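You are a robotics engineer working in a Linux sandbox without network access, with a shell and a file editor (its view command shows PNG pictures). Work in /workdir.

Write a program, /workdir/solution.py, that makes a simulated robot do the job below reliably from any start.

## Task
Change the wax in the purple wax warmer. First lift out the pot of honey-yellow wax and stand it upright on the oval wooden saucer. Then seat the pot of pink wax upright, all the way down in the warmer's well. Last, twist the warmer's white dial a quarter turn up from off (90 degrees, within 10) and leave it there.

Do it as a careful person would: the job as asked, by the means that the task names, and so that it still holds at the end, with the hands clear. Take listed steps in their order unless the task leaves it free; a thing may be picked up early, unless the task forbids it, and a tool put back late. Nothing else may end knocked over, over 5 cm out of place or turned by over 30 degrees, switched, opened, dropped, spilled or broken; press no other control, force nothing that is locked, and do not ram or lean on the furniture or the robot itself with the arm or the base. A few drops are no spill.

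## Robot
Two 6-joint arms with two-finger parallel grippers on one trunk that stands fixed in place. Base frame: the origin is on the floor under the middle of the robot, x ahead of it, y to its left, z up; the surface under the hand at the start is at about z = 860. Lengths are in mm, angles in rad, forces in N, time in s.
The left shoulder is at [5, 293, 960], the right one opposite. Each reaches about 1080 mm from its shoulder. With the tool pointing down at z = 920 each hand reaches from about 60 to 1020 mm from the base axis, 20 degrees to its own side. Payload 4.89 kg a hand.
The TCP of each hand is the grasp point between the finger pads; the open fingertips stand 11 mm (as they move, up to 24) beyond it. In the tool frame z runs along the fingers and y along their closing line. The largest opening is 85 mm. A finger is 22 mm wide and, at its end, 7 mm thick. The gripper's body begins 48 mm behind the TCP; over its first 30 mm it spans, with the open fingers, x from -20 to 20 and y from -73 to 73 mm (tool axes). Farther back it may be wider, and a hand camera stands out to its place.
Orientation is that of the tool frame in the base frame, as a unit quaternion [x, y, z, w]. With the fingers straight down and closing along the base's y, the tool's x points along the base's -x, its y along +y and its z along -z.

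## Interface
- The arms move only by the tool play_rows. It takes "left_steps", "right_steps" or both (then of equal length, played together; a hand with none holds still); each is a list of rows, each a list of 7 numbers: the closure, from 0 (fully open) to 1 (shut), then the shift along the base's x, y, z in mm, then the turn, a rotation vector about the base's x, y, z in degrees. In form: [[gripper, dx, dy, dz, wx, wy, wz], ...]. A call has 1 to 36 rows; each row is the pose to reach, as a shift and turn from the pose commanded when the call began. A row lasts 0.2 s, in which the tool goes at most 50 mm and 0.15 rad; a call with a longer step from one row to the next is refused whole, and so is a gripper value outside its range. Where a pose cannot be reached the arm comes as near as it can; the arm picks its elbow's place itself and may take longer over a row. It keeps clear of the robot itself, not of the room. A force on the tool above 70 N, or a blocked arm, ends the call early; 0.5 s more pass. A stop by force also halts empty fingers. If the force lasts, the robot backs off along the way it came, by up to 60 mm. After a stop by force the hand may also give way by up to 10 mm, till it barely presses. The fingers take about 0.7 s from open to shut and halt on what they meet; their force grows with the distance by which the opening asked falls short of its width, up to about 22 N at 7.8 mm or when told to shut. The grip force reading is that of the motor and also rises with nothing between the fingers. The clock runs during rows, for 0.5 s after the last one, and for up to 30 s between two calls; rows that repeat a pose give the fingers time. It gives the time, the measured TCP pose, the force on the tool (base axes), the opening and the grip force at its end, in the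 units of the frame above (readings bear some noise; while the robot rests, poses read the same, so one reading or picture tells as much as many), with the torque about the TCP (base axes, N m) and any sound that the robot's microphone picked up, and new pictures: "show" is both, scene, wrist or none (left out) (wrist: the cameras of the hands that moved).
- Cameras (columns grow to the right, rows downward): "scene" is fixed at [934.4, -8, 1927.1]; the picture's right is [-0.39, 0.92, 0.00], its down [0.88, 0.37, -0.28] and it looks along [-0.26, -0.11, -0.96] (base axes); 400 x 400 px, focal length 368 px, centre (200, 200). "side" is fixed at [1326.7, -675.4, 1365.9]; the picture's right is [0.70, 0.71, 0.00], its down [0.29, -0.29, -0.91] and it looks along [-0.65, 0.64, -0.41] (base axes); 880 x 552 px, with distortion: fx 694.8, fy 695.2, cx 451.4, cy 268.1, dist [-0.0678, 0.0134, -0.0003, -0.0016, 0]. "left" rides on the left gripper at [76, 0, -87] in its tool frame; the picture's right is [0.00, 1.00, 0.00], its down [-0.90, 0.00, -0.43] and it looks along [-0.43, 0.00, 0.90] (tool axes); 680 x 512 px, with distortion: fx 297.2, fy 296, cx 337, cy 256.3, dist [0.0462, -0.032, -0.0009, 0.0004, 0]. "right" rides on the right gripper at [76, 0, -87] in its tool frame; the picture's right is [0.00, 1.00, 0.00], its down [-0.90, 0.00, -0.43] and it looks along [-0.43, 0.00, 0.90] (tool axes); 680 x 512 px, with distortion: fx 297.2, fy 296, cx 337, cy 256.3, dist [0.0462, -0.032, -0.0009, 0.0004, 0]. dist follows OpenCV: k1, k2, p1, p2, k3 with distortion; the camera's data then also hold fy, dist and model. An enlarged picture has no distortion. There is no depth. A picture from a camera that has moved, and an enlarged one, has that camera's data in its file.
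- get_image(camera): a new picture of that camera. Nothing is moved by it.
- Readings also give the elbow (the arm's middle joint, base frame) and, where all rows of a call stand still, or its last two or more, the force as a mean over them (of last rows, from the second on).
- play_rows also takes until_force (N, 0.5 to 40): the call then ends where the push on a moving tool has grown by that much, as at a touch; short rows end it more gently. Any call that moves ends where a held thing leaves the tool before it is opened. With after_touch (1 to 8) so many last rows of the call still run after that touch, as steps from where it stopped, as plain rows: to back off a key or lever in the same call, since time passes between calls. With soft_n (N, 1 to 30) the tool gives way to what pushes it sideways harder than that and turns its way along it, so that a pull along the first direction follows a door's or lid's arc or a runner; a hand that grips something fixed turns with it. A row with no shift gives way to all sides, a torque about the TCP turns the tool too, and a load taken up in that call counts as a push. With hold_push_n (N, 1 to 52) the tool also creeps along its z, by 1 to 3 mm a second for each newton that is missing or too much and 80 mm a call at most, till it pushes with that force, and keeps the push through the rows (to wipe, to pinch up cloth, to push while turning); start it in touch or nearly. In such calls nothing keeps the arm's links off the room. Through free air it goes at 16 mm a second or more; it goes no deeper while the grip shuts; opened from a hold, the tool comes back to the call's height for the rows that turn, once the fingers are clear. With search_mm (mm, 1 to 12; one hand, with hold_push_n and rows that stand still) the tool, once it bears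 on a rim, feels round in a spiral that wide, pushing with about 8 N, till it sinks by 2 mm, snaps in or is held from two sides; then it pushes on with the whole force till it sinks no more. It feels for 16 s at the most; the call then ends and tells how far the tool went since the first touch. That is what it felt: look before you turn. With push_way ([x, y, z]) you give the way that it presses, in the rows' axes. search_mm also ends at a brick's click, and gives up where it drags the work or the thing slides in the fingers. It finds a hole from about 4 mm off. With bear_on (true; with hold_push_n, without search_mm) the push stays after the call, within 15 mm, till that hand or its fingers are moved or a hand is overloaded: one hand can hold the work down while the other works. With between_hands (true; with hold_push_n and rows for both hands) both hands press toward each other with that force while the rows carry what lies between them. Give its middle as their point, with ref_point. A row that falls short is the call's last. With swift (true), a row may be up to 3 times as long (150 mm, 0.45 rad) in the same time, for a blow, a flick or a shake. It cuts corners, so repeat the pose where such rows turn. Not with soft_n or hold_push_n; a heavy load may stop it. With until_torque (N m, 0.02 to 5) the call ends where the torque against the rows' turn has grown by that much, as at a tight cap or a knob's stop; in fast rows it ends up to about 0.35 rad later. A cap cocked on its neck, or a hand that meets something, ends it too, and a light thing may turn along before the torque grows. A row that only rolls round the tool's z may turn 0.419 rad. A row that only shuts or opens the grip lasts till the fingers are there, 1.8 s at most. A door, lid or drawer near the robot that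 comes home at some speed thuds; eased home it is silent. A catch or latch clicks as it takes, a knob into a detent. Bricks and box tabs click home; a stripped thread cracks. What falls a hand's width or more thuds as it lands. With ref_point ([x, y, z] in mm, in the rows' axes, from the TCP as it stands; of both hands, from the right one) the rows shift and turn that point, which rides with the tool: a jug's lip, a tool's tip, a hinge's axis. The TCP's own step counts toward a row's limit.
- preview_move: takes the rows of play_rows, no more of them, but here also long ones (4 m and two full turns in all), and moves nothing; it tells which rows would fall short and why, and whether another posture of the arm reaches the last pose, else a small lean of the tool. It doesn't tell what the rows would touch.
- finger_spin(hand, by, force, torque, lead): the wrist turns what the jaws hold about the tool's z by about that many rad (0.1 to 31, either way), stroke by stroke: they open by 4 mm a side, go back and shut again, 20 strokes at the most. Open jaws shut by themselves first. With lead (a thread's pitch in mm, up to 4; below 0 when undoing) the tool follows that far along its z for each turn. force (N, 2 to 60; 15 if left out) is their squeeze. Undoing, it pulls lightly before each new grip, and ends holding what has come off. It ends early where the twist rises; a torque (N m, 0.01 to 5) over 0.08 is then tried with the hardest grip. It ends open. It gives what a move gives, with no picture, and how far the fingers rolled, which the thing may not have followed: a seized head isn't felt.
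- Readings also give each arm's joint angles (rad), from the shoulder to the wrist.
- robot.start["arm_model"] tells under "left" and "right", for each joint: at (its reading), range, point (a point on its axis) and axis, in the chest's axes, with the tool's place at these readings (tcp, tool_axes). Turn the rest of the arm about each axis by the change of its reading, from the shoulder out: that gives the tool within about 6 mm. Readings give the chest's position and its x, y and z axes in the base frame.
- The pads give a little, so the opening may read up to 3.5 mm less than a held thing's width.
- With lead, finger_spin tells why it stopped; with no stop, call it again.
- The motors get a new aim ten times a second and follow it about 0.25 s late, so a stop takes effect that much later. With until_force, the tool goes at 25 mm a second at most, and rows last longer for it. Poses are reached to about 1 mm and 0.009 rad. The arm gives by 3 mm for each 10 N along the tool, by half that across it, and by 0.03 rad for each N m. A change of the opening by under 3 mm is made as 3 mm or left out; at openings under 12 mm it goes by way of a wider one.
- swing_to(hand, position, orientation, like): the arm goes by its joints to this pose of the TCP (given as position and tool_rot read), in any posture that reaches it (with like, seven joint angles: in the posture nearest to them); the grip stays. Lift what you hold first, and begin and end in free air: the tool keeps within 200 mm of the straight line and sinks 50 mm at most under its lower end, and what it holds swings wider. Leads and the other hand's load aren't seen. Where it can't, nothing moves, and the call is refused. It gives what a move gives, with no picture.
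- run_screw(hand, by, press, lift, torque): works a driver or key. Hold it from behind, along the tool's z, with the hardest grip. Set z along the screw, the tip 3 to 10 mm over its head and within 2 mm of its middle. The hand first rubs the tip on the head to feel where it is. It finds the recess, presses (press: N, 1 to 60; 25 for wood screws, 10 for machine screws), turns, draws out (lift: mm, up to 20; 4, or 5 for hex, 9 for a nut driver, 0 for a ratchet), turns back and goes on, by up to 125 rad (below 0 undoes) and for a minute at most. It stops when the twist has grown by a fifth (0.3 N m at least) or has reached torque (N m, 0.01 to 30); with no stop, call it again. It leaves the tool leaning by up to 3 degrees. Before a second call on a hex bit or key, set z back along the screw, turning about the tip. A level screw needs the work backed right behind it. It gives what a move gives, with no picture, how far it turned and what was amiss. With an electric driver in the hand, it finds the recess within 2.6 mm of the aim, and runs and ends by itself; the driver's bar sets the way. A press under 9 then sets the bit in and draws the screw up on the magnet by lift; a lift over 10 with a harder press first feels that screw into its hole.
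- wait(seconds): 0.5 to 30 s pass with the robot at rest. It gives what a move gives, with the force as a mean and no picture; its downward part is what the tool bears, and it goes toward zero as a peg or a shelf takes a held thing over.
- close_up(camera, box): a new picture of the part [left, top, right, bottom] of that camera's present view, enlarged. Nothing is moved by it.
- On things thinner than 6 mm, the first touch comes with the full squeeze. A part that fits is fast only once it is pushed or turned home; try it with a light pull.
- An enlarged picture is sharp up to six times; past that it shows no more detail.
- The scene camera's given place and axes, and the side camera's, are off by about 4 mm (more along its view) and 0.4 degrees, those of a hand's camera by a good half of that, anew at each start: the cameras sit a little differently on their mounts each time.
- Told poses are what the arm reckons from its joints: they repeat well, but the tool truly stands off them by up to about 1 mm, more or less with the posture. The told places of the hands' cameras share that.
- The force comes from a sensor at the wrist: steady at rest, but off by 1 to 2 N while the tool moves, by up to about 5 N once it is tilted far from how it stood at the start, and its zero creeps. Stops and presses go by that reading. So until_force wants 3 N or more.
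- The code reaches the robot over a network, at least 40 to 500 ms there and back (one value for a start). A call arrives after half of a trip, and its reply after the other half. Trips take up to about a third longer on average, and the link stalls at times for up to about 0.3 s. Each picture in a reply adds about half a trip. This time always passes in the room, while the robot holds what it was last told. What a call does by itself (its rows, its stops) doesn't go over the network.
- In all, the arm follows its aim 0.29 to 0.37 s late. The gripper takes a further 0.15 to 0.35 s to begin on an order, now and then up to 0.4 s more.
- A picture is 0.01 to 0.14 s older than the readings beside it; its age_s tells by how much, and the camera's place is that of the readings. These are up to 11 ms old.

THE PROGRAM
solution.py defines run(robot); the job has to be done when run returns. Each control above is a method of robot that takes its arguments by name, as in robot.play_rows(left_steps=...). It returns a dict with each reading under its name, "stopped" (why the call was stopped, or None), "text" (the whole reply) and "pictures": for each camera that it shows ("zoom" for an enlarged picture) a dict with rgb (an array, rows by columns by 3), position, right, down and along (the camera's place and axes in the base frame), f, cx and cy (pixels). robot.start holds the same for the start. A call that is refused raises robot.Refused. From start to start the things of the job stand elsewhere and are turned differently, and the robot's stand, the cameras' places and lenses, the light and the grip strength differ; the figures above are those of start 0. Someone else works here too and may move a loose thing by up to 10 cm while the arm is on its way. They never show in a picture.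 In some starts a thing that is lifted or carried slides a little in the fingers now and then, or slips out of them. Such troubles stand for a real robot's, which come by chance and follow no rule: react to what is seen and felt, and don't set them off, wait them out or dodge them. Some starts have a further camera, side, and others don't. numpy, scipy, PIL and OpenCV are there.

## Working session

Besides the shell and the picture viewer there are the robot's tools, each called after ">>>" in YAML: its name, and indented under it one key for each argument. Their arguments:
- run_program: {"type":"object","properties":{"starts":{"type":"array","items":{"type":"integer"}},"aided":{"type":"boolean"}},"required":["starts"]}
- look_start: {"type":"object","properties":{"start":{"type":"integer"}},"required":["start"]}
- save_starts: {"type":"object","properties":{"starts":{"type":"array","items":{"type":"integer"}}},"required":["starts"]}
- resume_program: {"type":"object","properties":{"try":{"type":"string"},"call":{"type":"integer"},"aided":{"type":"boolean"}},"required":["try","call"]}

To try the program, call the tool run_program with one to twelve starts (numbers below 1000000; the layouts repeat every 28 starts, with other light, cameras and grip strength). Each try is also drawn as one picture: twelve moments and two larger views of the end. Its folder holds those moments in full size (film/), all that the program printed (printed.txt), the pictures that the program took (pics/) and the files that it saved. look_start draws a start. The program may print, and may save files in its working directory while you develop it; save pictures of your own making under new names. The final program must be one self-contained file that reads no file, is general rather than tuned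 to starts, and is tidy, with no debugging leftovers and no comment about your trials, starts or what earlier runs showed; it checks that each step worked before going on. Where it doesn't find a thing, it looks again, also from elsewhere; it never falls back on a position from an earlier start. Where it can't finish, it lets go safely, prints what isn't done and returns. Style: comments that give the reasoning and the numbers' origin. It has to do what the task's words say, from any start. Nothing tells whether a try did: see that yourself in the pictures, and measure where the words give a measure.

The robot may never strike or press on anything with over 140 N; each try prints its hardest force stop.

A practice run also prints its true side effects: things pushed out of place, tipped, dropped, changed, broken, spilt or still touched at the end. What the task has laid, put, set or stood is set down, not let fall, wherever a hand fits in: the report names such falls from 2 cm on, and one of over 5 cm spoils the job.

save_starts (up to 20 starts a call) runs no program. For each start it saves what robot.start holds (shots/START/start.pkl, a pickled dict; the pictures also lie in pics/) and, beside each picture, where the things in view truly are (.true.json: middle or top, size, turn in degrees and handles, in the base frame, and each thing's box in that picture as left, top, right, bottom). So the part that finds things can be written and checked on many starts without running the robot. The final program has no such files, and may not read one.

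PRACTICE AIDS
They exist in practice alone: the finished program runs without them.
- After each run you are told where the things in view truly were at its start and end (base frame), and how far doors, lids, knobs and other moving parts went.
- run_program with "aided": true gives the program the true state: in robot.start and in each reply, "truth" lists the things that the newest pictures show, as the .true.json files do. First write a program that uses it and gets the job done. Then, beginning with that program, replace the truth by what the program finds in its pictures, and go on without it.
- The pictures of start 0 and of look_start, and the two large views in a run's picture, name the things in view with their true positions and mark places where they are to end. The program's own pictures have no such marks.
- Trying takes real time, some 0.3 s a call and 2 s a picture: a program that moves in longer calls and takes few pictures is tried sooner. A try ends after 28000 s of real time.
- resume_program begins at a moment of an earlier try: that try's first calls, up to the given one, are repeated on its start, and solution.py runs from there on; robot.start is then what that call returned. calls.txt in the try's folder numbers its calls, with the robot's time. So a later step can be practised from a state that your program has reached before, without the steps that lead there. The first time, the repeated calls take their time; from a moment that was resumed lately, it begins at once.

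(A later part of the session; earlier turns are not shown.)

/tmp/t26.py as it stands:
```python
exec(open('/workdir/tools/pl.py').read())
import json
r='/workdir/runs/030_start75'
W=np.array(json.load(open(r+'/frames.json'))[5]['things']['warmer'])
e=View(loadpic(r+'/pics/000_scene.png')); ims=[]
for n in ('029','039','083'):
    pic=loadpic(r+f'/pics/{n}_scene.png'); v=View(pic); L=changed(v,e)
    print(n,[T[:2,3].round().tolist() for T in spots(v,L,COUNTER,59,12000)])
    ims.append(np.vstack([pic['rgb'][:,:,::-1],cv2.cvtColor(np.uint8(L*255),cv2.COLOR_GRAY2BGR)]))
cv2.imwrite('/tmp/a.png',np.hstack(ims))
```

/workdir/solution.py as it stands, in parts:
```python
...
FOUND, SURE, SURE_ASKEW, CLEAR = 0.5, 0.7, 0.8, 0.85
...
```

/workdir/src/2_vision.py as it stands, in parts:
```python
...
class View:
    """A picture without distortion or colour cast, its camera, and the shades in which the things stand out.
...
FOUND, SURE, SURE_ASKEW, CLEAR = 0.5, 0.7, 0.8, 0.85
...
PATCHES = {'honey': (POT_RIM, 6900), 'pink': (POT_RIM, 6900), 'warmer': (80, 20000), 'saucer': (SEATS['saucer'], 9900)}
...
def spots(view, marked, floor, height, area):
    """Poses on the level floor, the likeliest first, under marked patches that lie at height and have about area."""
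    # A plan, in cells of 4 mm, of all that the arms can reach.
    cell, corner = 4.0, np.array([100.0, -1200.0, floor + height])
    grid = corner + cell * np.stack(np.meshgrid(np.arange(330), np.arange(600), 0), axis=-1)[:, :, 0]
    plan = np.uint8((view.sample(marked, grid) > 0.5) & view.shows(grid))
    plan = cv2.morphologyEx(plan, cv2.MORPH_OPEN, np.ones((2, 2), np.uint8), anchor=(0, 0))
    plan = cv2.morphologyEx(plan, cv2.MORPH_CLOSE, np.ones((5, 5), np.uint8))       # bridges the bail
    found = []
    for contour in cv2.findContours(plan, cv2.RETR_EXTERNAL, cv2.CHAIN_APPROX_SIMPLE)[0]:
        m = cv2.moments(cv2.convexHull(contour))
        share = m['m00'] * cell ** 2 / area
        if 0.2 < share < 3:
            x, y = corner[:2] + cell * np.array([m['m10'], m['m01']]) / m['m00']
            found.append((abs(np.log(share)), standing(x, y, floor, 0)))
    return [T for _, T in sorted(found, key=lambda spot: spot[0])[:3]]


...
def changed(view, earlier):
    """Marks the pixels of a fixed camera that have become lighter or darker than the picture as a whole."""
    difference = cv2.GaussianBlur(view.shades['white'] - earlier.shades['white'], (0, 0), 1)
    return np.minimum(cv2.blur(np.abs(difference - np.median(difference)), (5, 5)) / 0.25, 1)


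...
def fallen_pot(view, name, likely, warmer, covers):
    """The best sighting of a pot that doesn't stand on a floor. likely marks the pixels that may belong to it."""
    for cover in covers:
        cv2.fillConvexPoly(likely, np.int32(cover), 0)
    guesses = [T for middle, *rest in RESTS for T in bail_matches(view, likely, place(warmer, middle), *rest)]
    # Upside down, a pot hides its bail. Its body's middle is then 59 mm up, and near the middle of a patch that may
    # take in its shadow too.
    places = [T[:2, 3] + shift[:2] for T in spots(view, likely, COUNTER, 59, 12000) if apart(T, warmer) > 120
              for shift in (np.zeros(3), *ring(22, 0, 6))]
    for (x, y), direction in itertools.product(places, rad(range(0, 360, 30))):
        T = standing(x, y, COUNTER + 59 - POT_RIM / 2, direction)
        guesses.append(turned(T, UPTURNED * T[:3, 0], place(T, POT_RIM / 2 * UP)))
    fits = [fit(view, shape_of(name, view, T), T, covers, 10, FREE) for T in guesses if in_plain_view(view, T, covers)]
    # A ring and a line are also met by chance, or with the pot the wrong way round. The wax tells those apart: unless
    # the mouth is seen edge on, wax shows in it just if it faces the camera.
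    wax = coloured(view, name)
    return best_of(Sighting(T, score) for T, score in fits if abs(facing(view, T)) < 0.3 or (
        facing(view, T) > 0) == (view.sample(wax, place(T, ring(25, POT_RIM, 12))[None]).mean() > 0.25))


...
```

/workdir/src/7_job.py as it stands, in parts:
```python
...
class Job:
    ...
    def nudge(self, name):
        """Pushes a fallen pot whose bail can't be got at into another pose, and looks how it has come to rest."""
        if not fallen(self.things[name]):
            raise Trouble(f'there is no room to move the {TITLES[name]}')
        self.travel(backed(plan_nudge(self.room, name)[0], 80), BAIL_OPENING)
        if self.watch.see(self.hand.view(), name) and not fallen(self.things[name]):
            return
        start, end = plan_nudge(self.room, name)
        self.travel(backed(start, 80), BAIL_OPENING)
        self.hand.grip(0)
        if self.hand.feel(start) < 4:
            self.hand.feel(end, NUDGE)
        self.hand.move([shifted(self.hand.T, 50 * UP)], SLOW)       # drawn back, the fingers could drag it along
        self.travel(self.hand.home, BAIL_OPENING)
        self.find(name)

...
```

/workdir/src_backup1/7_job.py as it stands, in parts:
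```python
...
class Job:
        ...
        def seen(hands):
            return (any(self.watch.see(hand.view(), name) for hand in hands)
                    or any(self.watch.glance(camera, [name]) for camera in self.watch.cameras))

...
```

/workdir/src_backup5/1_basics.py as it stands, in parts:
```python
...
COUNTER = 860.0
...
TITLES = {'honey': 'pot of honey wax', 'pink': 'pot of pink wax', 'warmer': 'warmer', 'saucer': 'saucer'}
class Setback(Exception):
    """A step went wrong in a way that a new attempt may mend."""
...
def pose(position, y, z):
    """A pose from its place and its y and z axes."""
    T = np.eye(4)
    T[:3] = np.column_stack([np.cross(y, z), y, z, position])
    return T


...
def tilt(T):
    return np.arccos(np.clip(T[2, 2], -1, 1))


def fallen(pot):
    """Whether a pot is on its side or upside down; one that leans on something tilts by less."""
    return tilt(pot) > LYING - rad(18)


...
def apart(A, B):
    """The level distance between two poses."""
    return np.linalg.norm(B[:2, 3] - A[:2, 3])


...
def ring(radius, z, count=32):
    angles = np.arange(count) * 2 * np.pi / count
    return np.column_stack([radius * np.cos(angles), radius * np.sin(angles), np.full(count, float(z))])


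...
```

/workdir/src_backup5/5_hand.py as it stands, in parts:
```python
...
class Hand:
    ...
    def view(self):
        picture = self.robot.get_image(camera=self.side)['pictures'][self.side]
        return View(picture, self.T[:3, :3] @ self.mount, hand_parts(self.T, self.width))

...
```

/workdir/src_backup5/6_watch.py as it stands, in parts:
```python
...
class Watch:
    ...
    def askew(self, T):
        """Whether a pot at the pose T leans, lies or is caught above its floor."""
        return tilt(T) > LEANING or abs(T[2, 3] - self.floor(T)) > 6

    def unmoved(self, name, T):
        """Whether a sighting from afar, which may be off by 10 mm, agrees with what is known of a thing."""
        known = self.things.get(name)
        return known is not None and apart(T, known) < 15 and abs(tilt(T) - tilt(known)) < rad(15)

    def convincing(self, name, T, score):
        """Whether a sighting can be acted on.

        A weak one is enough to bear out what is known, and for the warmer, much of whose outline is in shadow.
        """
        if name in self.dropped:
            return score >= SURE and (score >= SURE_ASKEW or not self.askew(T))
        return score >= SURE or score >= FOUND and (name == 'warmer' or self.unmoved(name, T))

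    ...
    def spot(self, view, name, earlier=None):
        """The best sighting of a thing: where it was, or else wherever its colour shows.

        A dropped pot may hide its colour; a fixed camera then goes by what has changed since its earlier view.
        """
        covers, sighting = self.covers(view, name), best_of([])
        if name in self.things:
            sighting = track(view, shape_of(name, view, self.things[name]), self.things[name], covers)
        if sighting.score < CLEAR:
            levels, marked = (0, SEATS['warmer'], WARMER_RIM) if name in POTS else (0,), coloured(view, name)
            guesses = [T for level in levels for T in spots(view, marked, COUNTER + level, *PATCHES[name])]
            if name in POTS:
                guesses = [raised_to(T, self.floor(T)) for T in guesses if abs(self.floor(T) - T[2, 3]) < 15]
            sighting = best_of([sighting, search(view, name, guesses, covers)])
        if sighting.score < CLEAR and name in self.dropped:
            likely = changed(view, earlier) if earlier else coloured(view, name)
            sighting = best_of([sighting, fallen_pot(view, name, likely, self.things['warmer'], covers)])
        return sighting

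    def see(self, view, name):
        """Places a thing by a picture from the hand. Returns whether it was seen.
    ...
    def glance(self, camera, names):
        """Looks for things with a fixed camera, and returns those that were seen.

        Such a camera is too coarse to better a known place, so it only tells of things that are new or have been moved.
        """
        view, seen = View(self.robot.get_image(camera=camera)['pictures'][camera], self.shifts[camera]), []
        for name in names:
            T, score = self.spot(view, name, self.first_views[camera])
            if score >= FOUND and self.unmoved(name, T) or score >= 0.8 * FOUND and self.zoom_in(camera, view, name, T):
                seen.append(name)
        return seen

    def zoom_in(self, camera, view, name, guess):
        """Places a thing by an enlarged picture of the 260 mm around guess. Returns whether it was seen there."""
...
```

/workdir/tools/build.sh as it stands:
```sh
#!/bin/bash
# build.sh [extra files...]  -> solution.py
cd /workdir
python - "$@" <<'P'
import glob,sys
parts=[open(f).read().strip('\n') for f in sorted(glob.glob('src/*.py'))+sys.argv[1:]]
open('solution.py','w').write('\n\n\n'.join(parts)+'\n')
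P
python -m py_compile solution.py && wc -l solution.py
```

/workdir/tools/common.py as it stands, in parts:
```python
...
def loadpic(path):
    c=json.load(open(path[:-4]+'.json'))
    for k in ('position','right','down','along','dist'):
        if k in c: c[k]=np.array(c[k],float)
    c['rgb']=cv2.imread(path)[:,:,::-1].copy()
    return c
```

View /tmp/a.png

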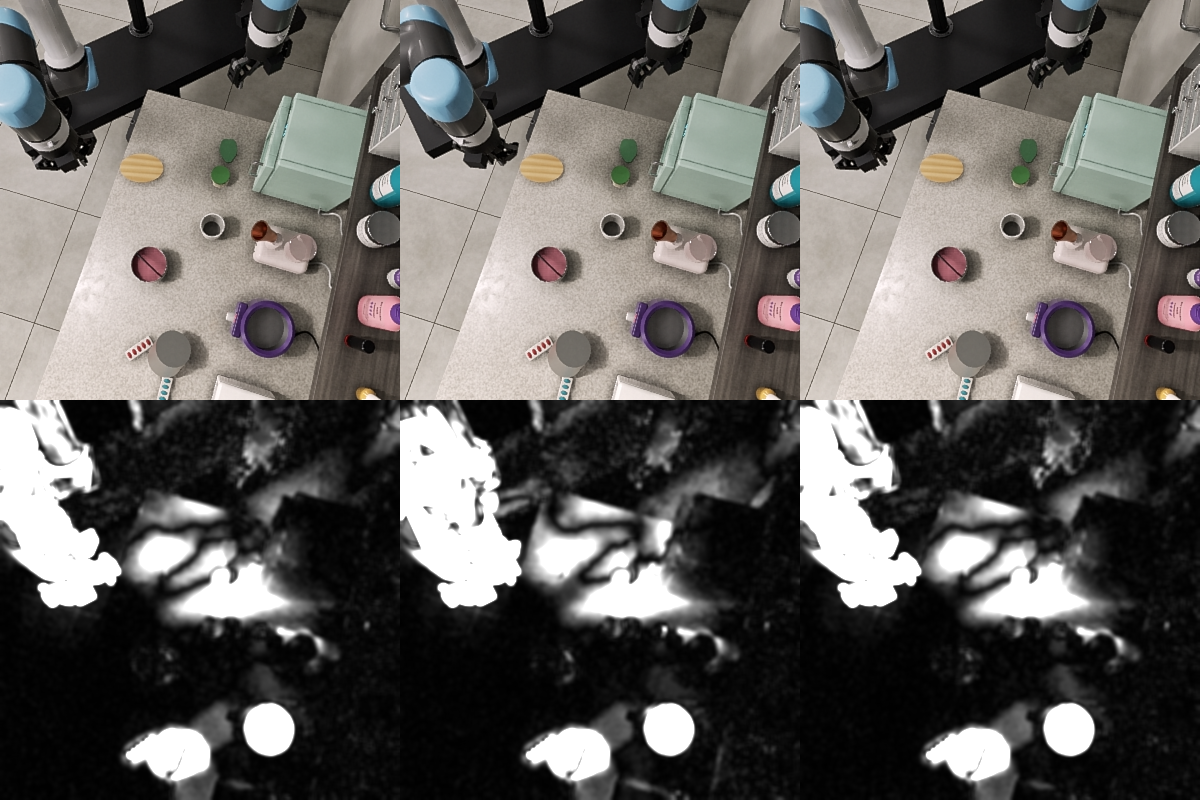

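```bash
cd /workdir && python - <<'P'
def sub(p,old,new):
    s=open(p).read(); assert s.count(old)==1,(p,old); open(p,'w').write(s.replace(old,new))
sub('src/2_vision.py',"key=lambda spot: spot[0])[:3]]","key=lambda spot: spot[0])]")
sub('src/6_watch.py',"spots(view, marked, COUNTER + level, *PATCHES[name])]","spots(view, marked, COUNTER + level, *PATCHES[name])[:3]]")
sub('src/2_vision.py','''    # take in its shadow too.
    places = [T[:2, 3] + shift[:2] for T in spots(view, likely, COUNTER, 59, 12000) if apart(T, warmer) > 120
              for shift in (np.zeros(3), *ring(22, 0, 6))]
''','''    # take in its shadow too. The arm's shadow makes such patches as well, so those nearest the warmer come first.
    patches = sorted(spots(view, likely, COUNTER, 59, 12000), key=lambda T: apart(T, warmer))
    places = [T[:2, 3] + shift[:2] for T in patches[:5] if apart(T, warmer) > 120
              for shift in (np.zeros(3), *ring(22, 0, 6))]
''')
sub('src/6_watch.py','''            if score >= FOUND and self.unmoved(name, T) or score >= 0.8 * FOUND and self.zoom_in(camera, view, name, T):
                seen.append(name)
''','''            in_place = score >= FOUND and self.unmoved(name, T) and name not in self.dropped
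            if in_place or score >= 0.8 * FOUND and self.zoom_in(camera, view, name, T):
                seen.append(name)
''')
sub('src/7_job.py','''        if self.watch.see(self.hand.view(), name) and not fallen(self.things[name]):
            return
''','''        if not self.watch.see(self.hand.view(), name):
            raise Setback(f'the fallen {TITLES[name]} was not seen before the fingers')
        if not fallen(self.things[name]):
            return
''')
P
grep -n "spots(" src/*.py
grep -h -A8 "^NUDGE" runs/02[6-9]_start99/log.txt runs/030_*/log.txt | grep "  see " | awk '{print $3}' | sort | uniq -c
for f in runs/02[6-9]_start99/log.txt runs/030_*/log.txt; do awk -v f=$f '/^NUDGE/{n=1} n&&/  spot /{s=$3} n&&/  search/{q=$4} n&&/  see /{print f,s,q,$3,$(NF-1); n=0}' $f; done
cat >> /tmp/t26.py <<'P'
for n in ('029','039','063','083'):
    v=View(loadpic(r+f'/pics/{n}_scene.png')); t0=time.time(); s=fallen_pot(v,'honey',changed(v,e),W,[])
    print(n,'%.2f'%s.score,s.pose[:3,3].round(),np.degrees(tilt(s.pose)).round(),'%.1fs'%(time.time()-t0))
P
python /tmp/t26.py | tail -4
```

```text
src/2_vision.py:233:def spots(view, marked, floor, height, area):
src/2_vision.py:309:    patches = sorted(spots(view, likely, COUNTER, 59, 12000), key=lambda T: apart(T, warmer))
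src/6_watch.py:69:            guesses = [T for level in levels for T in spots(view, marked, COUNTER + level, *PATCHES[name])[:3]]
runs/028_start99/log.txt s0.71 s0.91 True t88.5
runs/028_start99/log.txt s0.83 s0.86 True t145.8
runs/029_start99/log.txt s0.62 s0.97 True t88.7
runs/030_start75/log.txt s0.33 s0.37 False t96.2
runs/030_start75/log.txt s0.31 s0.37 False t96.2
runs/030_start75/log.txt s0.44 s0.83 True t147.3
runs/030_start81/log.txt s0.64 s0.90 True t146.4
runs/030_start82/log.txt s0.47 s0.77 False t146.1
runs/030_start85/log.txt s0.52 s0.86 True t146.8
029 0.94 [ 923. -380.  947.] 146.0 9.6s
039 0.94 [ 922. -380.  948.] 146.0 8.1s
063 0.94 [ 922. -380.  947.] 146.0 8.3s
083 0.92 [ 922. -380.  947.] 146.0 9.7s
```

```bash
cd /workdir && python - <<'P'
def sub(p,old,new):
    s=open(p).read(); assert s.count(old)==1,(p,old); open(p,'w').write(s.replace(old,new))
sub('src/6_watch.py',"return score >= SURE and (score >= SURE_ASKEW or not self.askew(T))","return score >= SURE and (score >= SURE_ASKEW or not self.askew(T) or self.unmoved(name, T))")
sub('src/6_watch.py','''        A weak one is enough to bear out what is known, and for the warmer, much of whose outline is in shadow.''','''        A weaker one is enough to bear out what is known, and for the warmer, much of whose outline is in shadow.''')
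P
tools/build.sh; awk 'length>120' solution.py; python -m pyflakes solution.py 2>&1 | head; tools/build.sh tools/log.py tools/drop.py tools/plan_one.py
```

```text
1505 solution.py
python3.13: No module named pyflakes
1621 solution.py
```

>>> run_program:
  starts: [75,82,72]
  aided: true

```text
start 75: the program ran to its end; ended at 201 s after 80 calls; force stops 0; side effects: nail tips red was pushed out of place; picture: runs/031_start75/film.png
truly, at the start (base frame, mm): honey wax pot middle [997.0, -148.0, 948.0], turned -45.0 degrees; soap saucer middle [421.0, -238.0, 864.0], turned -122.0 degrees; rose wax pot middle [703.0, -345.0, 915.0], turned 19.0 degrees; wax warmer well top [997.0, -148.0, 894.0], turned -45.0 degrees; wax warmer dial middle [931.0, -215.0, 898.0], turned to 0.0 degrees (shut 0.0, open 180.0); skin care fridge door middle [584.0, 103.0, 991.0], turned to 0.0 degrees (shut 0.0, open 110.0); eye gel jar cap middle [636.0, 212.0, 1026.0], turned -45.0 degrees; eye gel jar middle [636.0, 212.0, 1010.0], turned -45.0 degrees; serum bottle middle [693.0, 156.0, 1030.0], turned -45.0 degrees; skin care fridge middle [668.0, 187.0, 995.0], turned -45.0 degrees; clay mask jar cap middle [566.0, -42.0, 902.0], turned -45.0 degrees; jade face stone middle [500.0, 26.0, 864.0], turned -30.0 degrees; jewellery chest bottom drawer middle [743.0, 263.0, 1285.0], slid to 0.0 (shut 0.0, open 90.0); clay mask jar middle [566.0, -42.0, 882.0], turned -45.0 degrees; jewellery chest middle drawer middle [743.0, 263.0, 1327.0], slid to 0.0 (shut 0.0, open 90.0); jewellery chest middle [746.0, 265.0, 1335.0], turned -45.0 degrees
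truly, at the end (base frame, mm): honey wax pot middle [420.0, -238.0, 924.0], turned -17.0 degrees; soap saucer middle [421.0, -238.0, 864.0], turned -122.0 degrees; rose wax pot middle [997.0, -149.0, 949.0], turned 19.0 degrees; wax warmer well top [997.0, -149.0, 894.0], turned -45.0 degrees; wax warmer dial middle [930.0, -215.0, 898.0], turned to 89.2 degrees (shut 0.0, open 180.0); skin care fridge door middle [584.0, 103.0, 991.0], turned to 0.0 degrees (shut 0.0, open 110.0); eye gel jar cap middle [636.0, 212.0, 1026.0], turned -45.0 degrees; eye gel jar middle [636.0, 212.0, 1010.0], turned -45.0 degrees; serum bottle middle [693.0, 156.0, 1030.0], turned -45.0 degrees; skin care fridge middle [668.0, 187.0, 995.0], turned -45.0 degrees; clay mask jar cap middle [566.0, -42.0, 902.0], turned -45.0 degrees; jade face stone middle [500.0, 26.0, 864.0], turned -30.0 degrees; jewellery chest bottom drawer middle [743.0, 263.0, 1285.0], slid to 0.0 (shut 0.0, open 90.0); clay mask jar middle [566.0, -42.0, 882.0], turned -45.0 degrees; jewellery chest middle drawer middle [743.0, 263.0, 1327.0], slid to 0.0 (shut 0.0, open 90.0); jewellery chest middle [746.0, 265.0, 1335.0], turned -45.0 degrees
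truly, parts that move: wax warmer dial turns from 0 (shut) to 180 (open) degrees: 0 at the start, 0 to 89.2 on the way, 89.2 at the end; skin care fridge door turns from 0 (shut) to 110 (open) degrees: 0 at the start, 0 to 0 on the way, 0 at the end; jewellery chest bottom drawer slides from 0 (shut) to 90 (open) mm: 0 at the start, 0 to 0 on the way, 0 at the end; jewellery chest middle drawer slides from 0 (shut) to 90 (open) mm: 0 at the start, 0 to 0 on the way, 0 at the end; facial steamer nozzle turns from -25 (shut) to 20 (open) degrees: 0.2 at the start, 0.2 to 0.2 on the way, 0.2 at the end; night mask tube flip top turns from 0 (shut) to 150 (open) degrees: -0 at the start, -0 to -0 on the way, -0 at the end; facial steamer switch turns from -11 (shut) to 11 (open) degrees: -11 at the start, -11 to -11 on the way, -11 at the end
  DROP honey 119
  truth honey wax pot [916.0, -407.0, 908.0] tilt 88
Trying again: the pot of honey wax slipped out of the fingers.
  truth honey wax pot [906.0, -402.0, 957.0] tilt 14
Done: stand the pot of honey wax on the saucer.
Done: seat the pot of pink wax in the warmer.
Done: turn the dial a quarter turn up.
Done: leave both pots in their places, with the hands clear.

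start 82: the program ran to its end; ended at 158 s after 77 calls; force stops 0; side effects: none; picture: runs/031_start82/film.png
truly, at the start (base frame, mm): honey wax pot middle [1068.0, -148.0, 948.0], turned -45.0 degrees; soap saucer middle [587.0, -334.0, 864.0], turned -78.0 degrees; rose wax pot middle [903.0, -520.0, 915.0], turned -179.0 degrees; wax warmer well top [1068.0, -148.0, 894.0], turned -45.0 degrees; wax warmer dial middle [1001.0, -215.0, 898.0], turned to 0.0 degrees (shut 0.0, open 180.0); skin care fridge door middle [655.0, 103.0, 991.0], turned to 0.0 degrees (shut 0.0, open 110.0); jade face stone middle [570.0, 26.0, 864.0], turned -30.0 degrees; eye gel jar cap middle [707.0, 212.0, 1026.0], turned -45.0 degrees; clay mask jar cap middle [636.0, -42.0, 902.0], turned -45.0 degrees; eye gel jar middle [707.0, 212.0, 1010.0], turned -45.0 degrees; clay mask jar middle [636.0, -42.0, 882.0], turned -45.0 degrees
truly, at the end (base frame, mm): honey wax pot middle [587.0, -334.0, 924.0], turned -67.0 degrees; soap saucer middle [587.0, -334.0, 864.0], turned -78.0 degrees; rose wax pot middle [1068.0, -146.0, 949.0], turned -90.0 degrees; wax warmer well top [1068.0, -146.0, 894.0], turned -47.0 degrees; wax warmer dial middle [999.0, -211.0, 898.0], turned to 89.1 degrees (shut 0.0, open 180.0); skin care fridge door middle [655.0, 103.0, 991.0], turned to 0.0 degrees (shut 0.0, open 110.0); jade face stone middle [570.0, 26.0, 864.0], turned -30.0 degrees; eye gel jar cap middle [707.0, 212.0, 1026.0], turned -45.0 degrees; clay mask jar cap middle [636.0, -42.0, 902.0], turned -45.0 degrees; eye gel jar middle [707.0, 212.0, 1010.0], turned -45.0 degrees; filling cup middle [764.0, -141.0, 903.0], turned -45.0 degrees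; clay mask jar middle [636.0, -42.0, 882.0], turned -45.0 degrees
truly, parts that move: wax warmer dial turns from 0 (shut) to 180 (open) degrees: 0 at the start, 0 to 89.1 on the way, 89.1 at the end; skin care fridge door turns from 0 (shut) to 110 (open) degrees: 0 at the start, 0 to 0 on the way, 0 at the end; facial steamer nozzle turns from -25 (shut) to 20 (open) degrees: 0.2 at the start, 0.2 to 0.2 on the way, 0.2 at the end; facial steamer switch turns from -11 (shut) to 11 (open) degrees: -11 at the start, -11 to -11 on the way, -11 at the end; nail remover flip top turns from 0 (shut) to 150 (open) degrees: -0 at the start, -0 to -0 on the way, -0 at the end; night mask tube flip top turns from 0 (shut) to 150 (open) degrees: -0 at the start, -0 to -0 on the way, -0 at the end; make-up chest top drawer slides from 0 (shut) to 540 (open) mm: 0 at the start, 0 to 0 on the way, 0 at the end
  DROP honey 119
  truth honey wax pot [920.0, -225.0, 908.0] tilt 88
Trying again: the pot of honey wax slipped out of the fingers.
  truth honey wax pot [928.0, -228.0, 1025.0] tilt 8
Done: stand the pot of honey wax on the saucer.
Done: seat the pot of pink wax in the warmer.
Done: turn the dial a quarter turn up.
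Done: leave both pots in their places, with the hands clear.

start 72: the program ran to its end; ended at 160 s after 73 calls; force stops 0; side effects: none; picture: runs/031_start72/film.png
truly, at the start (base frame, mm): honey wax pot middle [1032.0, -113.0, 948.0], turned -45.0 degrees; soap saucer middle [607.0, -230.0, 864.0], turned -35.0 degrees; rose wax pot middle [762.0, -440.0, 915.0], turned -145.0 degrees; wax warmer well top [1032.0, -113.0, 894.0], turned -45.0 degrees; wax warmer dial middle [966.0, -180.0, 898.0], turned to 0.0 degrees (shut 0.0, open 180.0); skin care fridge door middle [620.0, 138.0, 991.0], turned to 0.0 degrees (shut 0.0, open 110.0); clay mask jar cap middle [601.0, -7.0, 902.0], turned -45.0 degrees; jade face stone middle [535.0, 61.0, 864.0], turned -30.0 degrees; clay mask jar middle [601.0, -7.0, 882.0], turned -45.0 degrees; skin care fridge middle [704.0, 223.0, 995.0], turned -45.0 degrees; jewellery chest bottom drawer middle [779.0, 298.0, 1285.0], slid to 0.0 (shut 0.0, open 90.0); facial steamer nozzle middle [821.0, -13.0, 1044.0], turned to 0.2 degrees (shut -25.0, open 20.0); jewellery chest middle drawer middle [779.0, 298.0, 1327.0], slid to 0.0 (shut 0.0, open 90.0); jewellery chest middle [781.0, 301.0, 1335.0], turned -45.0 degrees; jewellery chest top drawer middle [779.0, 298.0, 1369.0], slid to 0.0 (shut 0.0, open 90.0); filling cup middle [728.0, -106.0, 903.0], turned -45.0 degrees
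truly, at the end (base frame, mm): honey wax pot middle [606.0, -230.0, 924.0], turned -46.0 degrees; soap saucer middle [607.0, -230.0, 864.0], turned -35.0 degrees; rose wax pot middle [1033.0, -112.0, 949.0], turned -69.0 degrees; wax warmer well top [1033.0, -114.0, 894.0], turned -44.0 degrees; wax warmer dial middle [967.0, -181.0, 898.0], turned to 90.5 degrees (shut 0.0, open 180.0); skin care fridge door middle [620.0, 138.0, 991.0], turned to 0.0 degrees (shut 0.0, open 110.0); clay mask jar cap middle [601.0, -7.0, 902.0], turned -45.0 degrees; jade face stone middle [535.0, 61.0, 864.0], turned -30.0 degrees; clay mask jar middle [601.0, -7.0, 882.0], turned -45.0 degrees; skin care fridge middle [704.0, 223.0, 995.0], turned -45.0 degrees; jewellery chest bottom drawer middle [779.0, 298.0, 1285.0], slid to 0.0 (shut 0.0, open 90.0); facial steamer nozzle middle [821.0, -13.0, 1044.0], turned to 0.2 degrees (shut -25.0, open 20.0); jewellery chest middle drawer middle [779.0, 298.0, 1327.0], slid to 0.0 (shut 0.0, open 90.0); jewellery chest middle [781.0, 301.0, 1335.0], turned -45.0 degrees; jewellery chest top drawer middle [779.0, 298.0, 1369.0], slid to 0.0 (shut 0.0, open 90.0); filling cup middle [728.0, -106.0, 903.0], turned -45.0 degrees
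truly, parts that move: wax warmer dial turns from 0 (shut) to 180 (open) degrees: 0 at the start, 0 to 90.5 on the way, 90.5 at the end; skin care fridge door turns from 0 (shut) to 110 (open) degrees: 0 at the start, 0 to 0 on the way, 0 at the end; jewellery chest bottom drawer slides from 0 (shut) to 90 (open) mm: 0 at the start, 0 to 0 on the way, 0 at the end; facial steamer nozzle turns from -25 (shut) to 20 (open) degrees: 0.2 at the start, 0.2 to 0.2 on the way, 0.2 at the end; jewellery chest middle drawer slides from 0 (shut) to 90 (open) mm: 0 at the start, 0 to 0 on the way, 0 at the end; jewellery chest top drawer slides from 0 (shut) to 90 (open) mm: 0 at the start, 0 to 0 on the way, 0 at the end; facial steamer switch turns from -11 (shut) to 11 (open) degrees: -11 at the start, -11 to -11 on the way, -11 at the end
  DROP honey 80
Trying again: the pot of honey wax slipped out of the fingers.
Done: stand the pot of honey wax on the saucer.
Done: seat the pot of pink wax in the warmer.
Done: turn the dial a quarter turn up.
Done: leave both pots in their places, with the hands clear.
```

```bash
cd /workdir && tools/build.sh && awk 'length>120' solution.py; grep -n -i "truth\|dev only\|_log\|open(\|pickle\|import " solution.py; python - <<'P'
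import ast,re,builtins
src=open('/workdir/solution.py').read(); t=ast.parse(src)
defs=[n.name for n in ast.walk(t) if isinstance(n,(ast.FunctionDef,ast.ClassDef))]
defs+=[x.id for n in t.body if isinstance(n,ast.Assign) for tg in n.targets for x in ast.walk(tg) if isinstance(x,ast.Name)]
print('unused:',[d for d in defs if len(re.findall(r'\b'+d+r'\b',src))<2])
bound={x.id for x in ast.walk(t) if isinstance(x,ast.Name) and not isinstance(x.ctx,ast.Load)}|set(defs)|{a.arg for a in ast.walk(t) if isinstance(a,ast.arg)}|{'np','cv2','copy','itertools','namedtuple','Rotation'}|{h.name for h in ast.walk(t) if isinstance(h,ast.ExceptHandler)}|set(dir(builtins))
print('unbound:',{x.id for x in ast.walk(t) if isinstance(x,ast.Name) and isinstance(x.ctx,ast.Load)}-bound)
P
md5sum solution.py; cp solution.py dev/solution_run032.py; rm -rf src_backup6; cp -r src src_backup6
```

```text
1505 solution.py
11:import copy
12:import itertools
13:from collections import namedtuple
15:import cv2
16:import numpy as np
17:from scipy.spatial.transform import Rotation
unused: ['run']
unbound: set()
827251b28e2bec3833944e8836cd2a8e  solution.py
```

>>> run_program:
  starts: [104,105,107,108,109,110,111,112,113,114,178,143]
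  aided: false

```text
start 104: the program ran to its end; ended at 130 s after 73 calls; force stops 0; side effects: none; picture: runs/032_start104/film.png
truly, at the start (base frame, mm): honey wax pot middle [997.0, -148.0, 948.0], turned -45.0 degrees; soap saucer middle [752.0, -415.0, 864.0], turned 138.0 degrees; rose wax pot middle [822.0, -209.0, 915.0], turned 0.0 degrees; wax warmer well top [997.0, -148.0, 894.0], turned -45.0 degrees; wax warmer dial middle [931.0, -215.0, 898.0], turned to 0.0 degrees (shut 0.0, open 180.0); skin care fridge door middle [584.0, 103.0, 991.0], turned to 0.0 degrees (shut 0.0, open 110.0); eye gel jar cap middle [636.0, 212.0, 1026.0], turned -45.0 degrees; jade face stone middle [500.0, 26.0, 864.0], turned -30.0 degrees; clay mask jar cap middle [566.0, -42.0, 902.0], turned -45.0 degrees; filling cup middle [693.0, -141.0, 903.0], turned -45.0 degrees; skin care fridge middle [668.0, 187.0, 995.0], turned -45.0 degrees; clay mask jar middle [566.0, -42.0, 882.0], turned -45.0 degrees; jewellery chest bottom drawer middle [743.0, 263.0, 1285.0], slid to 0.0 (shut 0.0, open 90.0); jewellery chest middle drawer middle [743.0, 263.0, 1327.0], slid to 0.0 (shut 0.0, open 90.0); facial steamer nozzle middle [786.0, -49.0, 1044.0], turned to 0.2 degrees (shut -25.0, open 20.0); jewellery chest top drawer middle [743.0, 263.0, 1369.0], slid to 0.0 (shut 0.0, open 90.0)
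truly, at the end (base frame, mm): honey wax pot middle [756.0, -412.0, 924.0], turned -43.0 degrees; soap saucer middle [752.0, -415.0, 864.0], turned 138.0 degrees; rose wax pot middle [998.0, -149.0, 949.0], turned -30.0 degrees; wax warmer well top [997.0, -149.0, 894.0], turned -45.0 degrees; wax warmer dial middle [931.0, -216.0, 898.0], turned to 90.2 degrees (shut 0.0, open 180.0); skin care fridge door middle [584.0, 103.0, 991.0], turned to 0.0 degrees (shut 0.0, open 110.0); eye gel jar cap middle [636.0, 212.0, 1026.0], turned -45.0 degrees; filling cup middle [693.0, -141.0, 903.0], turned -45.0 degrees; clay mask jar cap middle [566.0, -42.0, 902.0], turned -45.0 degrees; jade face stone middle [500.0, 26.0, 864.0], turned -30.0 degrees; clay mask jar middle [566.0, -42.0, 882.0], turned -45.0 degrees; skin care fridge middle [668.0, 187.0, 995.0], turned -45.0 degrees; facial steamer nozzle middle [786.0, -49.0, 1044.0], turned to 0.2 degrees (shut -25.0, open 20.0); jewellery chest bottom drawer middle [743.0, 263.0, 1285.0], slid to 0.0 (shut 0.0, open 90.0); jewellery chest middle drawer middle [743.0, 263.0, 1327.0], slid to 0.0 (shut 0.0, open 90.0); jewellery chest top drawer middle [743.0, 263.0, 1369.0], slid to 0.0 (shut 0.0, open 90.0)
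truly, parts that move: wax warmer dial turns from 0 (shut) to 180 (open) degrees: 0 at the start, 0 to 90.2 on the way, 90.2 at the end; skin care fridge door turns from 0 (shut) to 110 (open) degrees: 0 at the start, 0 to 0 on the way, 0 at the end; jewellery chest bottom drawer slides from 0 (shut) to 90 (open) mm: 0 at the start, 0 to 0 on the way, 0 at the end; jewellery chest middle drawer slides from 0 (shut) to 90 (open) mm: 0 at the start, 0 to 0 on the way, 0 at the end; facial steamer nozzle turns from -25 (shut) to 20 (open) degrees: 0.2 at the start, 0.2 to 0.2 on the way, 0.2 at the end; jewellery chest top drawer slides from 0 (shut) to 90 (open) mm: 0 at the start, 0 to 0 on the way, 0 at the end; facial steamer switch turns from -11 (shut) to 11 (open) degrees: -11 at the start, -11 to -11 on the way, -11 at the end; nail lamp start button slides from 0 (shut) to 4 (open) mm: -0 at the start, -0 to -0 on the way, -0 at the end
Done: stand the pot of honey wax on the saucer.
Trying again: the pot of pink wax has slid toward the fingertips.
Done: seat the pot of pink wax in the warmer.
Done: turn the dial a quarter turn up.
Done: leave both pots in their places, with the hands clear.

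start 105: the program ran to its end; ended at 95 s after 56 calls; force stops 0; side effects: none; picture: runs/032_start105/film.png
truly, at the start (base frame, mm): honey wax pot middle [997.0, -148.0, 948.0], turned -45.0 degrees; soap saucer middle [742.0, -489.0, 864.0], turned -70.0 degrees; rose wax pot middle [805.0, -262.0, 915.0], turned -148.0 degrees; wax warmer dial middle [931.0, -215.0, 898.0], turned to 0.0 degrees (shut 0.0, open 180.0); skin care fridge door middle [584.0, 103.0, 991.0], turned to 0.0 degrees (shut 0.0, open 110.0); eye gel jar middle [636.0, 212.0, 1010.0], turned -45.0 degrees; skin care fridge middle [668.0, 187.0, 995.0], turned -45.0 degrees; clay mask jar cap middle [566.0, -42.0, 902.0], turned -45.0 degrees; jade face stone middle [500.0, 26.0, 864.0], turned -30.0 degrees; jewellery chest bottom drawer middle [743.0, 263.0, 1285.0], slid to 0.0 (shut 0.0, open 90.0); clay mask jar middle [566.0, -42.0, 882.0], turned -45.0 degrees; jewellery chest middle drawer middle [743.0, 263.0, 1327.0], slid to 0.0 (shut 0.0, open 90.0); jewellery chest middle [746.0, 265.0, 1335.0], turned -45.0 degrees; jewellery chest top drawer middle [743.0, 263.0, 1369.0], slid to 0.0 (shut 0.0, open 90.0); facial steamer nozzle middle [786.0, -49.0, 1044.0], turned to 0.2 degrees (shut -25.0, open 20.0); face wash bottle middle [841.0, 141.0, 1342.0], turned -46.0 degrees
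truly, at the end (base frame, mm): honey wax pot middle [743.0, -489.0, 924.0], turned -44.0 degrees; soap saucer middle [742.0, -489.0, 864.0], turned -70.0 degrees; rose wax pot middle [997.0, -149.0, 949.0], turned -147.0 degrees; wax warmer well top [997.0, -149.0, 894.0], turned -45.0 degrees; wax warmer dial middle [931.0, -216.0, 898.0], turned to 89.6 degrees (shut 0.0, open 180.0); skin care fridge door middle [584.0, 103.0, 991.0], turned to 0.0 degrees (shut 0.0, open 110.0); eye gel jar middle [636.0, 212.0, 1010.0], turned -45.0 degrees; skin care fridge middle [668.0, 187.0, 995.0], turned -45.0 degrees; clay mask jar cap middle [566.0, -42.0, 902.0], turned -45.0 degrees; jade face stone middle [500.0, 26.0, 864.0], turned -30.0 degrees; jewellery chest bottom drawer middle [743.0, 263.0, 1285.0], slid to 0.0 (shut 0.0, open 90.0); clay mask jar middle [566.0, -42.0, 882.0], turned -45.0 degrees; jewellery chest middle drawer middle [743.0, 263.0, 1327.0], slid to 0.0 (shut 0.0, open 90.0); jewellery chest middle [746.0, 265.0, 1335.0], turned -45.0 degrees; jewellery chest top drawer middle [743.0, 263.0, 1369.0], slid to 0.0 (shut 0.0, open 90.0); facial steamer nozzle middle [786.0, -49.0, 1044.0], turned to 0.2 degrees (shut -25.0, open 20.0)
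truly, parts that move: wax warmer dial turns from 0 (shut) to 180 (open) degrees: 0 at the start, 0 to 89.6 on the way, 89.6 at the end; skin care fridge door turns from 0 (shut) to 110 (open) degrees: 0 at the start, 0 to 0 on the way, 0 at the end; jewellery chest bottom drawer slides from 0 (shut) to 90 (open) mm: 0 at the start, 0 to 0 on the way, 0 at the end; jewellery chest middle drawer slides from 0 (shut) to 90 (open) mm: 0 at the start, 0 to 0 on the way, 0 at the end; jewellery chest top drawer slides from 0 (shut) to 90 (open) mm: 0 at the start, 0 to 0 on the way, 0 at the end; facial steamer nozzle turns from -25 (shut) to 20 (open) degrees: 0.2 at the start, 0.2 to 0.2 on the way, 0.2 at the end; facial steamer switch turns from -11 (shut) to 11 (open) degrees: -11 at the start, -11 to -11 on the way, -11 at the end; night mask tube flip top turns from 0 (shut) to 150 (open) degrees: -0 at the start, -0 to -0 on the way, -0 at the end
Done: stand the pot of honey wax on the saucer.
Done: seat the pot of pink wax in the warmer.
Done: turn the dial a quarter turn up.
Done: leave both pots in their places, with the hands clear.

start 107: the program ran to its end; ended at 118 s after 55 calls; force stops 0; side effects: none; picture: runs/032_start107/film.png
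truly, at the start (base frame, mm): honey wax pot middle [1032.0, -113.0, 948.0], turned -45.0 degrees; soap saucer middle [557.0, -134.0, 864.0], turned 176.0 degrees; rose wax pot middle [761.0, -424.0, 915.0], turned 113.0 degrees; wax warmer dial middle [966.0, -180.0, 898.0], turned to 0.0 degrees (shut 0.0, open 180.0); skin care fridge door middle [620.0, 138.0, 991.0], turned to 0.0 degrees (shut 0.0, open 110.0); eye gel jar cap middle [672.0, 247.0, 1026.0], turned -45.0 degrees; jade face stone middle [535.0, 61.0, 864.0], turned -30.0 degrees; eye gel jar middle [672.0, 247.0, 1010.0], turned -45.0 degrees; clay mask jar cap middle [601.0, -7.0, 902.0], turned -45.0 degrees; serum bottle middle [728.0, 191.0, 1030.0], turned -45.0 degrees; clay mask jar middle [601.0, -7.0, 882.0], turned -45.0 degrees; filling cup middle [728.0, -106.0, 903.0], turned -45.0 degrees; skin care fridge middle [704.0, 223.0, 995.0], turned -45.0 degrees
truly, at the end (base frame, mm): honey wax pot middle [558.0, -134.0, 924.0], turned -29.0 degrees; soap saucer middle [557.0, -134.0, 864.0], turned 176.0 degrees; rose wax pot middle [1035.0, -113.0, 949.0], turned 114.0 degrees; wax warmer well top [1032.0, -114.0, 894.0], turned -45.0 degrees; wax warmer dial middle [966.0, -181.0, 898.0], turned to 90.5 degrees (shut 0.0, open 180.0); skin care fridge door middle [620.0, 138.0, 991.0], turned to 0.0 degrees (shut 0.0, open 110.0); eye gel jar cap middle [672.0, 247.0, 1026.0], turned -45.0 degrees; jade face stone middle [535.0, 61.0, 864.0], turned -30.0 degrees; eye gel jar middle [672.0, 247.0, 1010.0], turned -45.0 degrees; clay mask jar cap middle [601.0, -7.0, 902.0], turned -45.0 degrees; serum bottle middle [728.0, 191.0, 1030.0], turned -45.0 degrees; clay mask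 jar middle [601.0, -7.0, 882.0], turned -45.0 degrees; filling cup middle [728.0, -106.0, 903.0], turned -45.0 degrees; skin care fridge middle [704.0, 223.0, 995.0], turned -45.0 degrees
truly, parts that move: wax warmer dial turns from 0 (shut) to 180 (open) degrees: 0 at the start, 0 to 90.5 on the way, 90.5 at the end; skin care fridge door turns from 0 (shut) to 110 (open) degrees: 0 at the start, 0 to 0 on the way, 0 at the end; facial steamer nozzle turns from -25 (shut) to 20 (open) degrees: 0.2 at the start, 0.2 to 0.2 on the way, 0.2 at the end; nail lamp start button slides from 0 (shut) to 4 (open) mm: -0 at the start, -0 to -0 on the way, -0 at the end; facial steamer switch turns from -11 (shut) to 11 (open) degrees: -11 at the start, -11 to -11 on the way, -11 at the end; make-up chest top drawer slides from 0 (shut) to 540 (open) mm: 0 at the start, 0 to 0 on the way, 0 at the end
Done: stand the pot of honey wax on the saucer.
Done: seat the pot of pink wax in the warmer.
Done: turn the dial a quarter turn up.
Done: leave both pots in their places, with the hands clear.

start 108: the program ran to its end; ended at 122 s after 55 calls; force stops 0; side effects: none; picture: runs/032_start108/film.png
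truly, at the start (base frame, mm): honey wax pot middle [1032.0, -113.0, 948.0], turned -45.0 degrees; soap saucer middle [625.0, -368.0, 864.0], turned -48.0 degrees; rose wax pot middle [876.0, -443.0, 915.0], turned 150.0 degrees; wax warmer well top [1032.0, -113.0, 894.0], turned -45.0 degrees; wax warmer dial middle [966.0, -180.0, 898.0], turned to 0.0 degrees (shut 0.0, open 180.0); skin care fridge door middle [620.0, 138.0, 991.0], turned to 0.0 degrees (shut 0.0, open 110.0); clay mask jar cap middle [601.0, -7.0, 902.0], turned -45.0 degrees; jade face stone middle [535.0, 61.0, 864.0], turned -30.0 degrees; clay mask jar middle [601.0, -7.0, 882.0], turned -45.0 degrees
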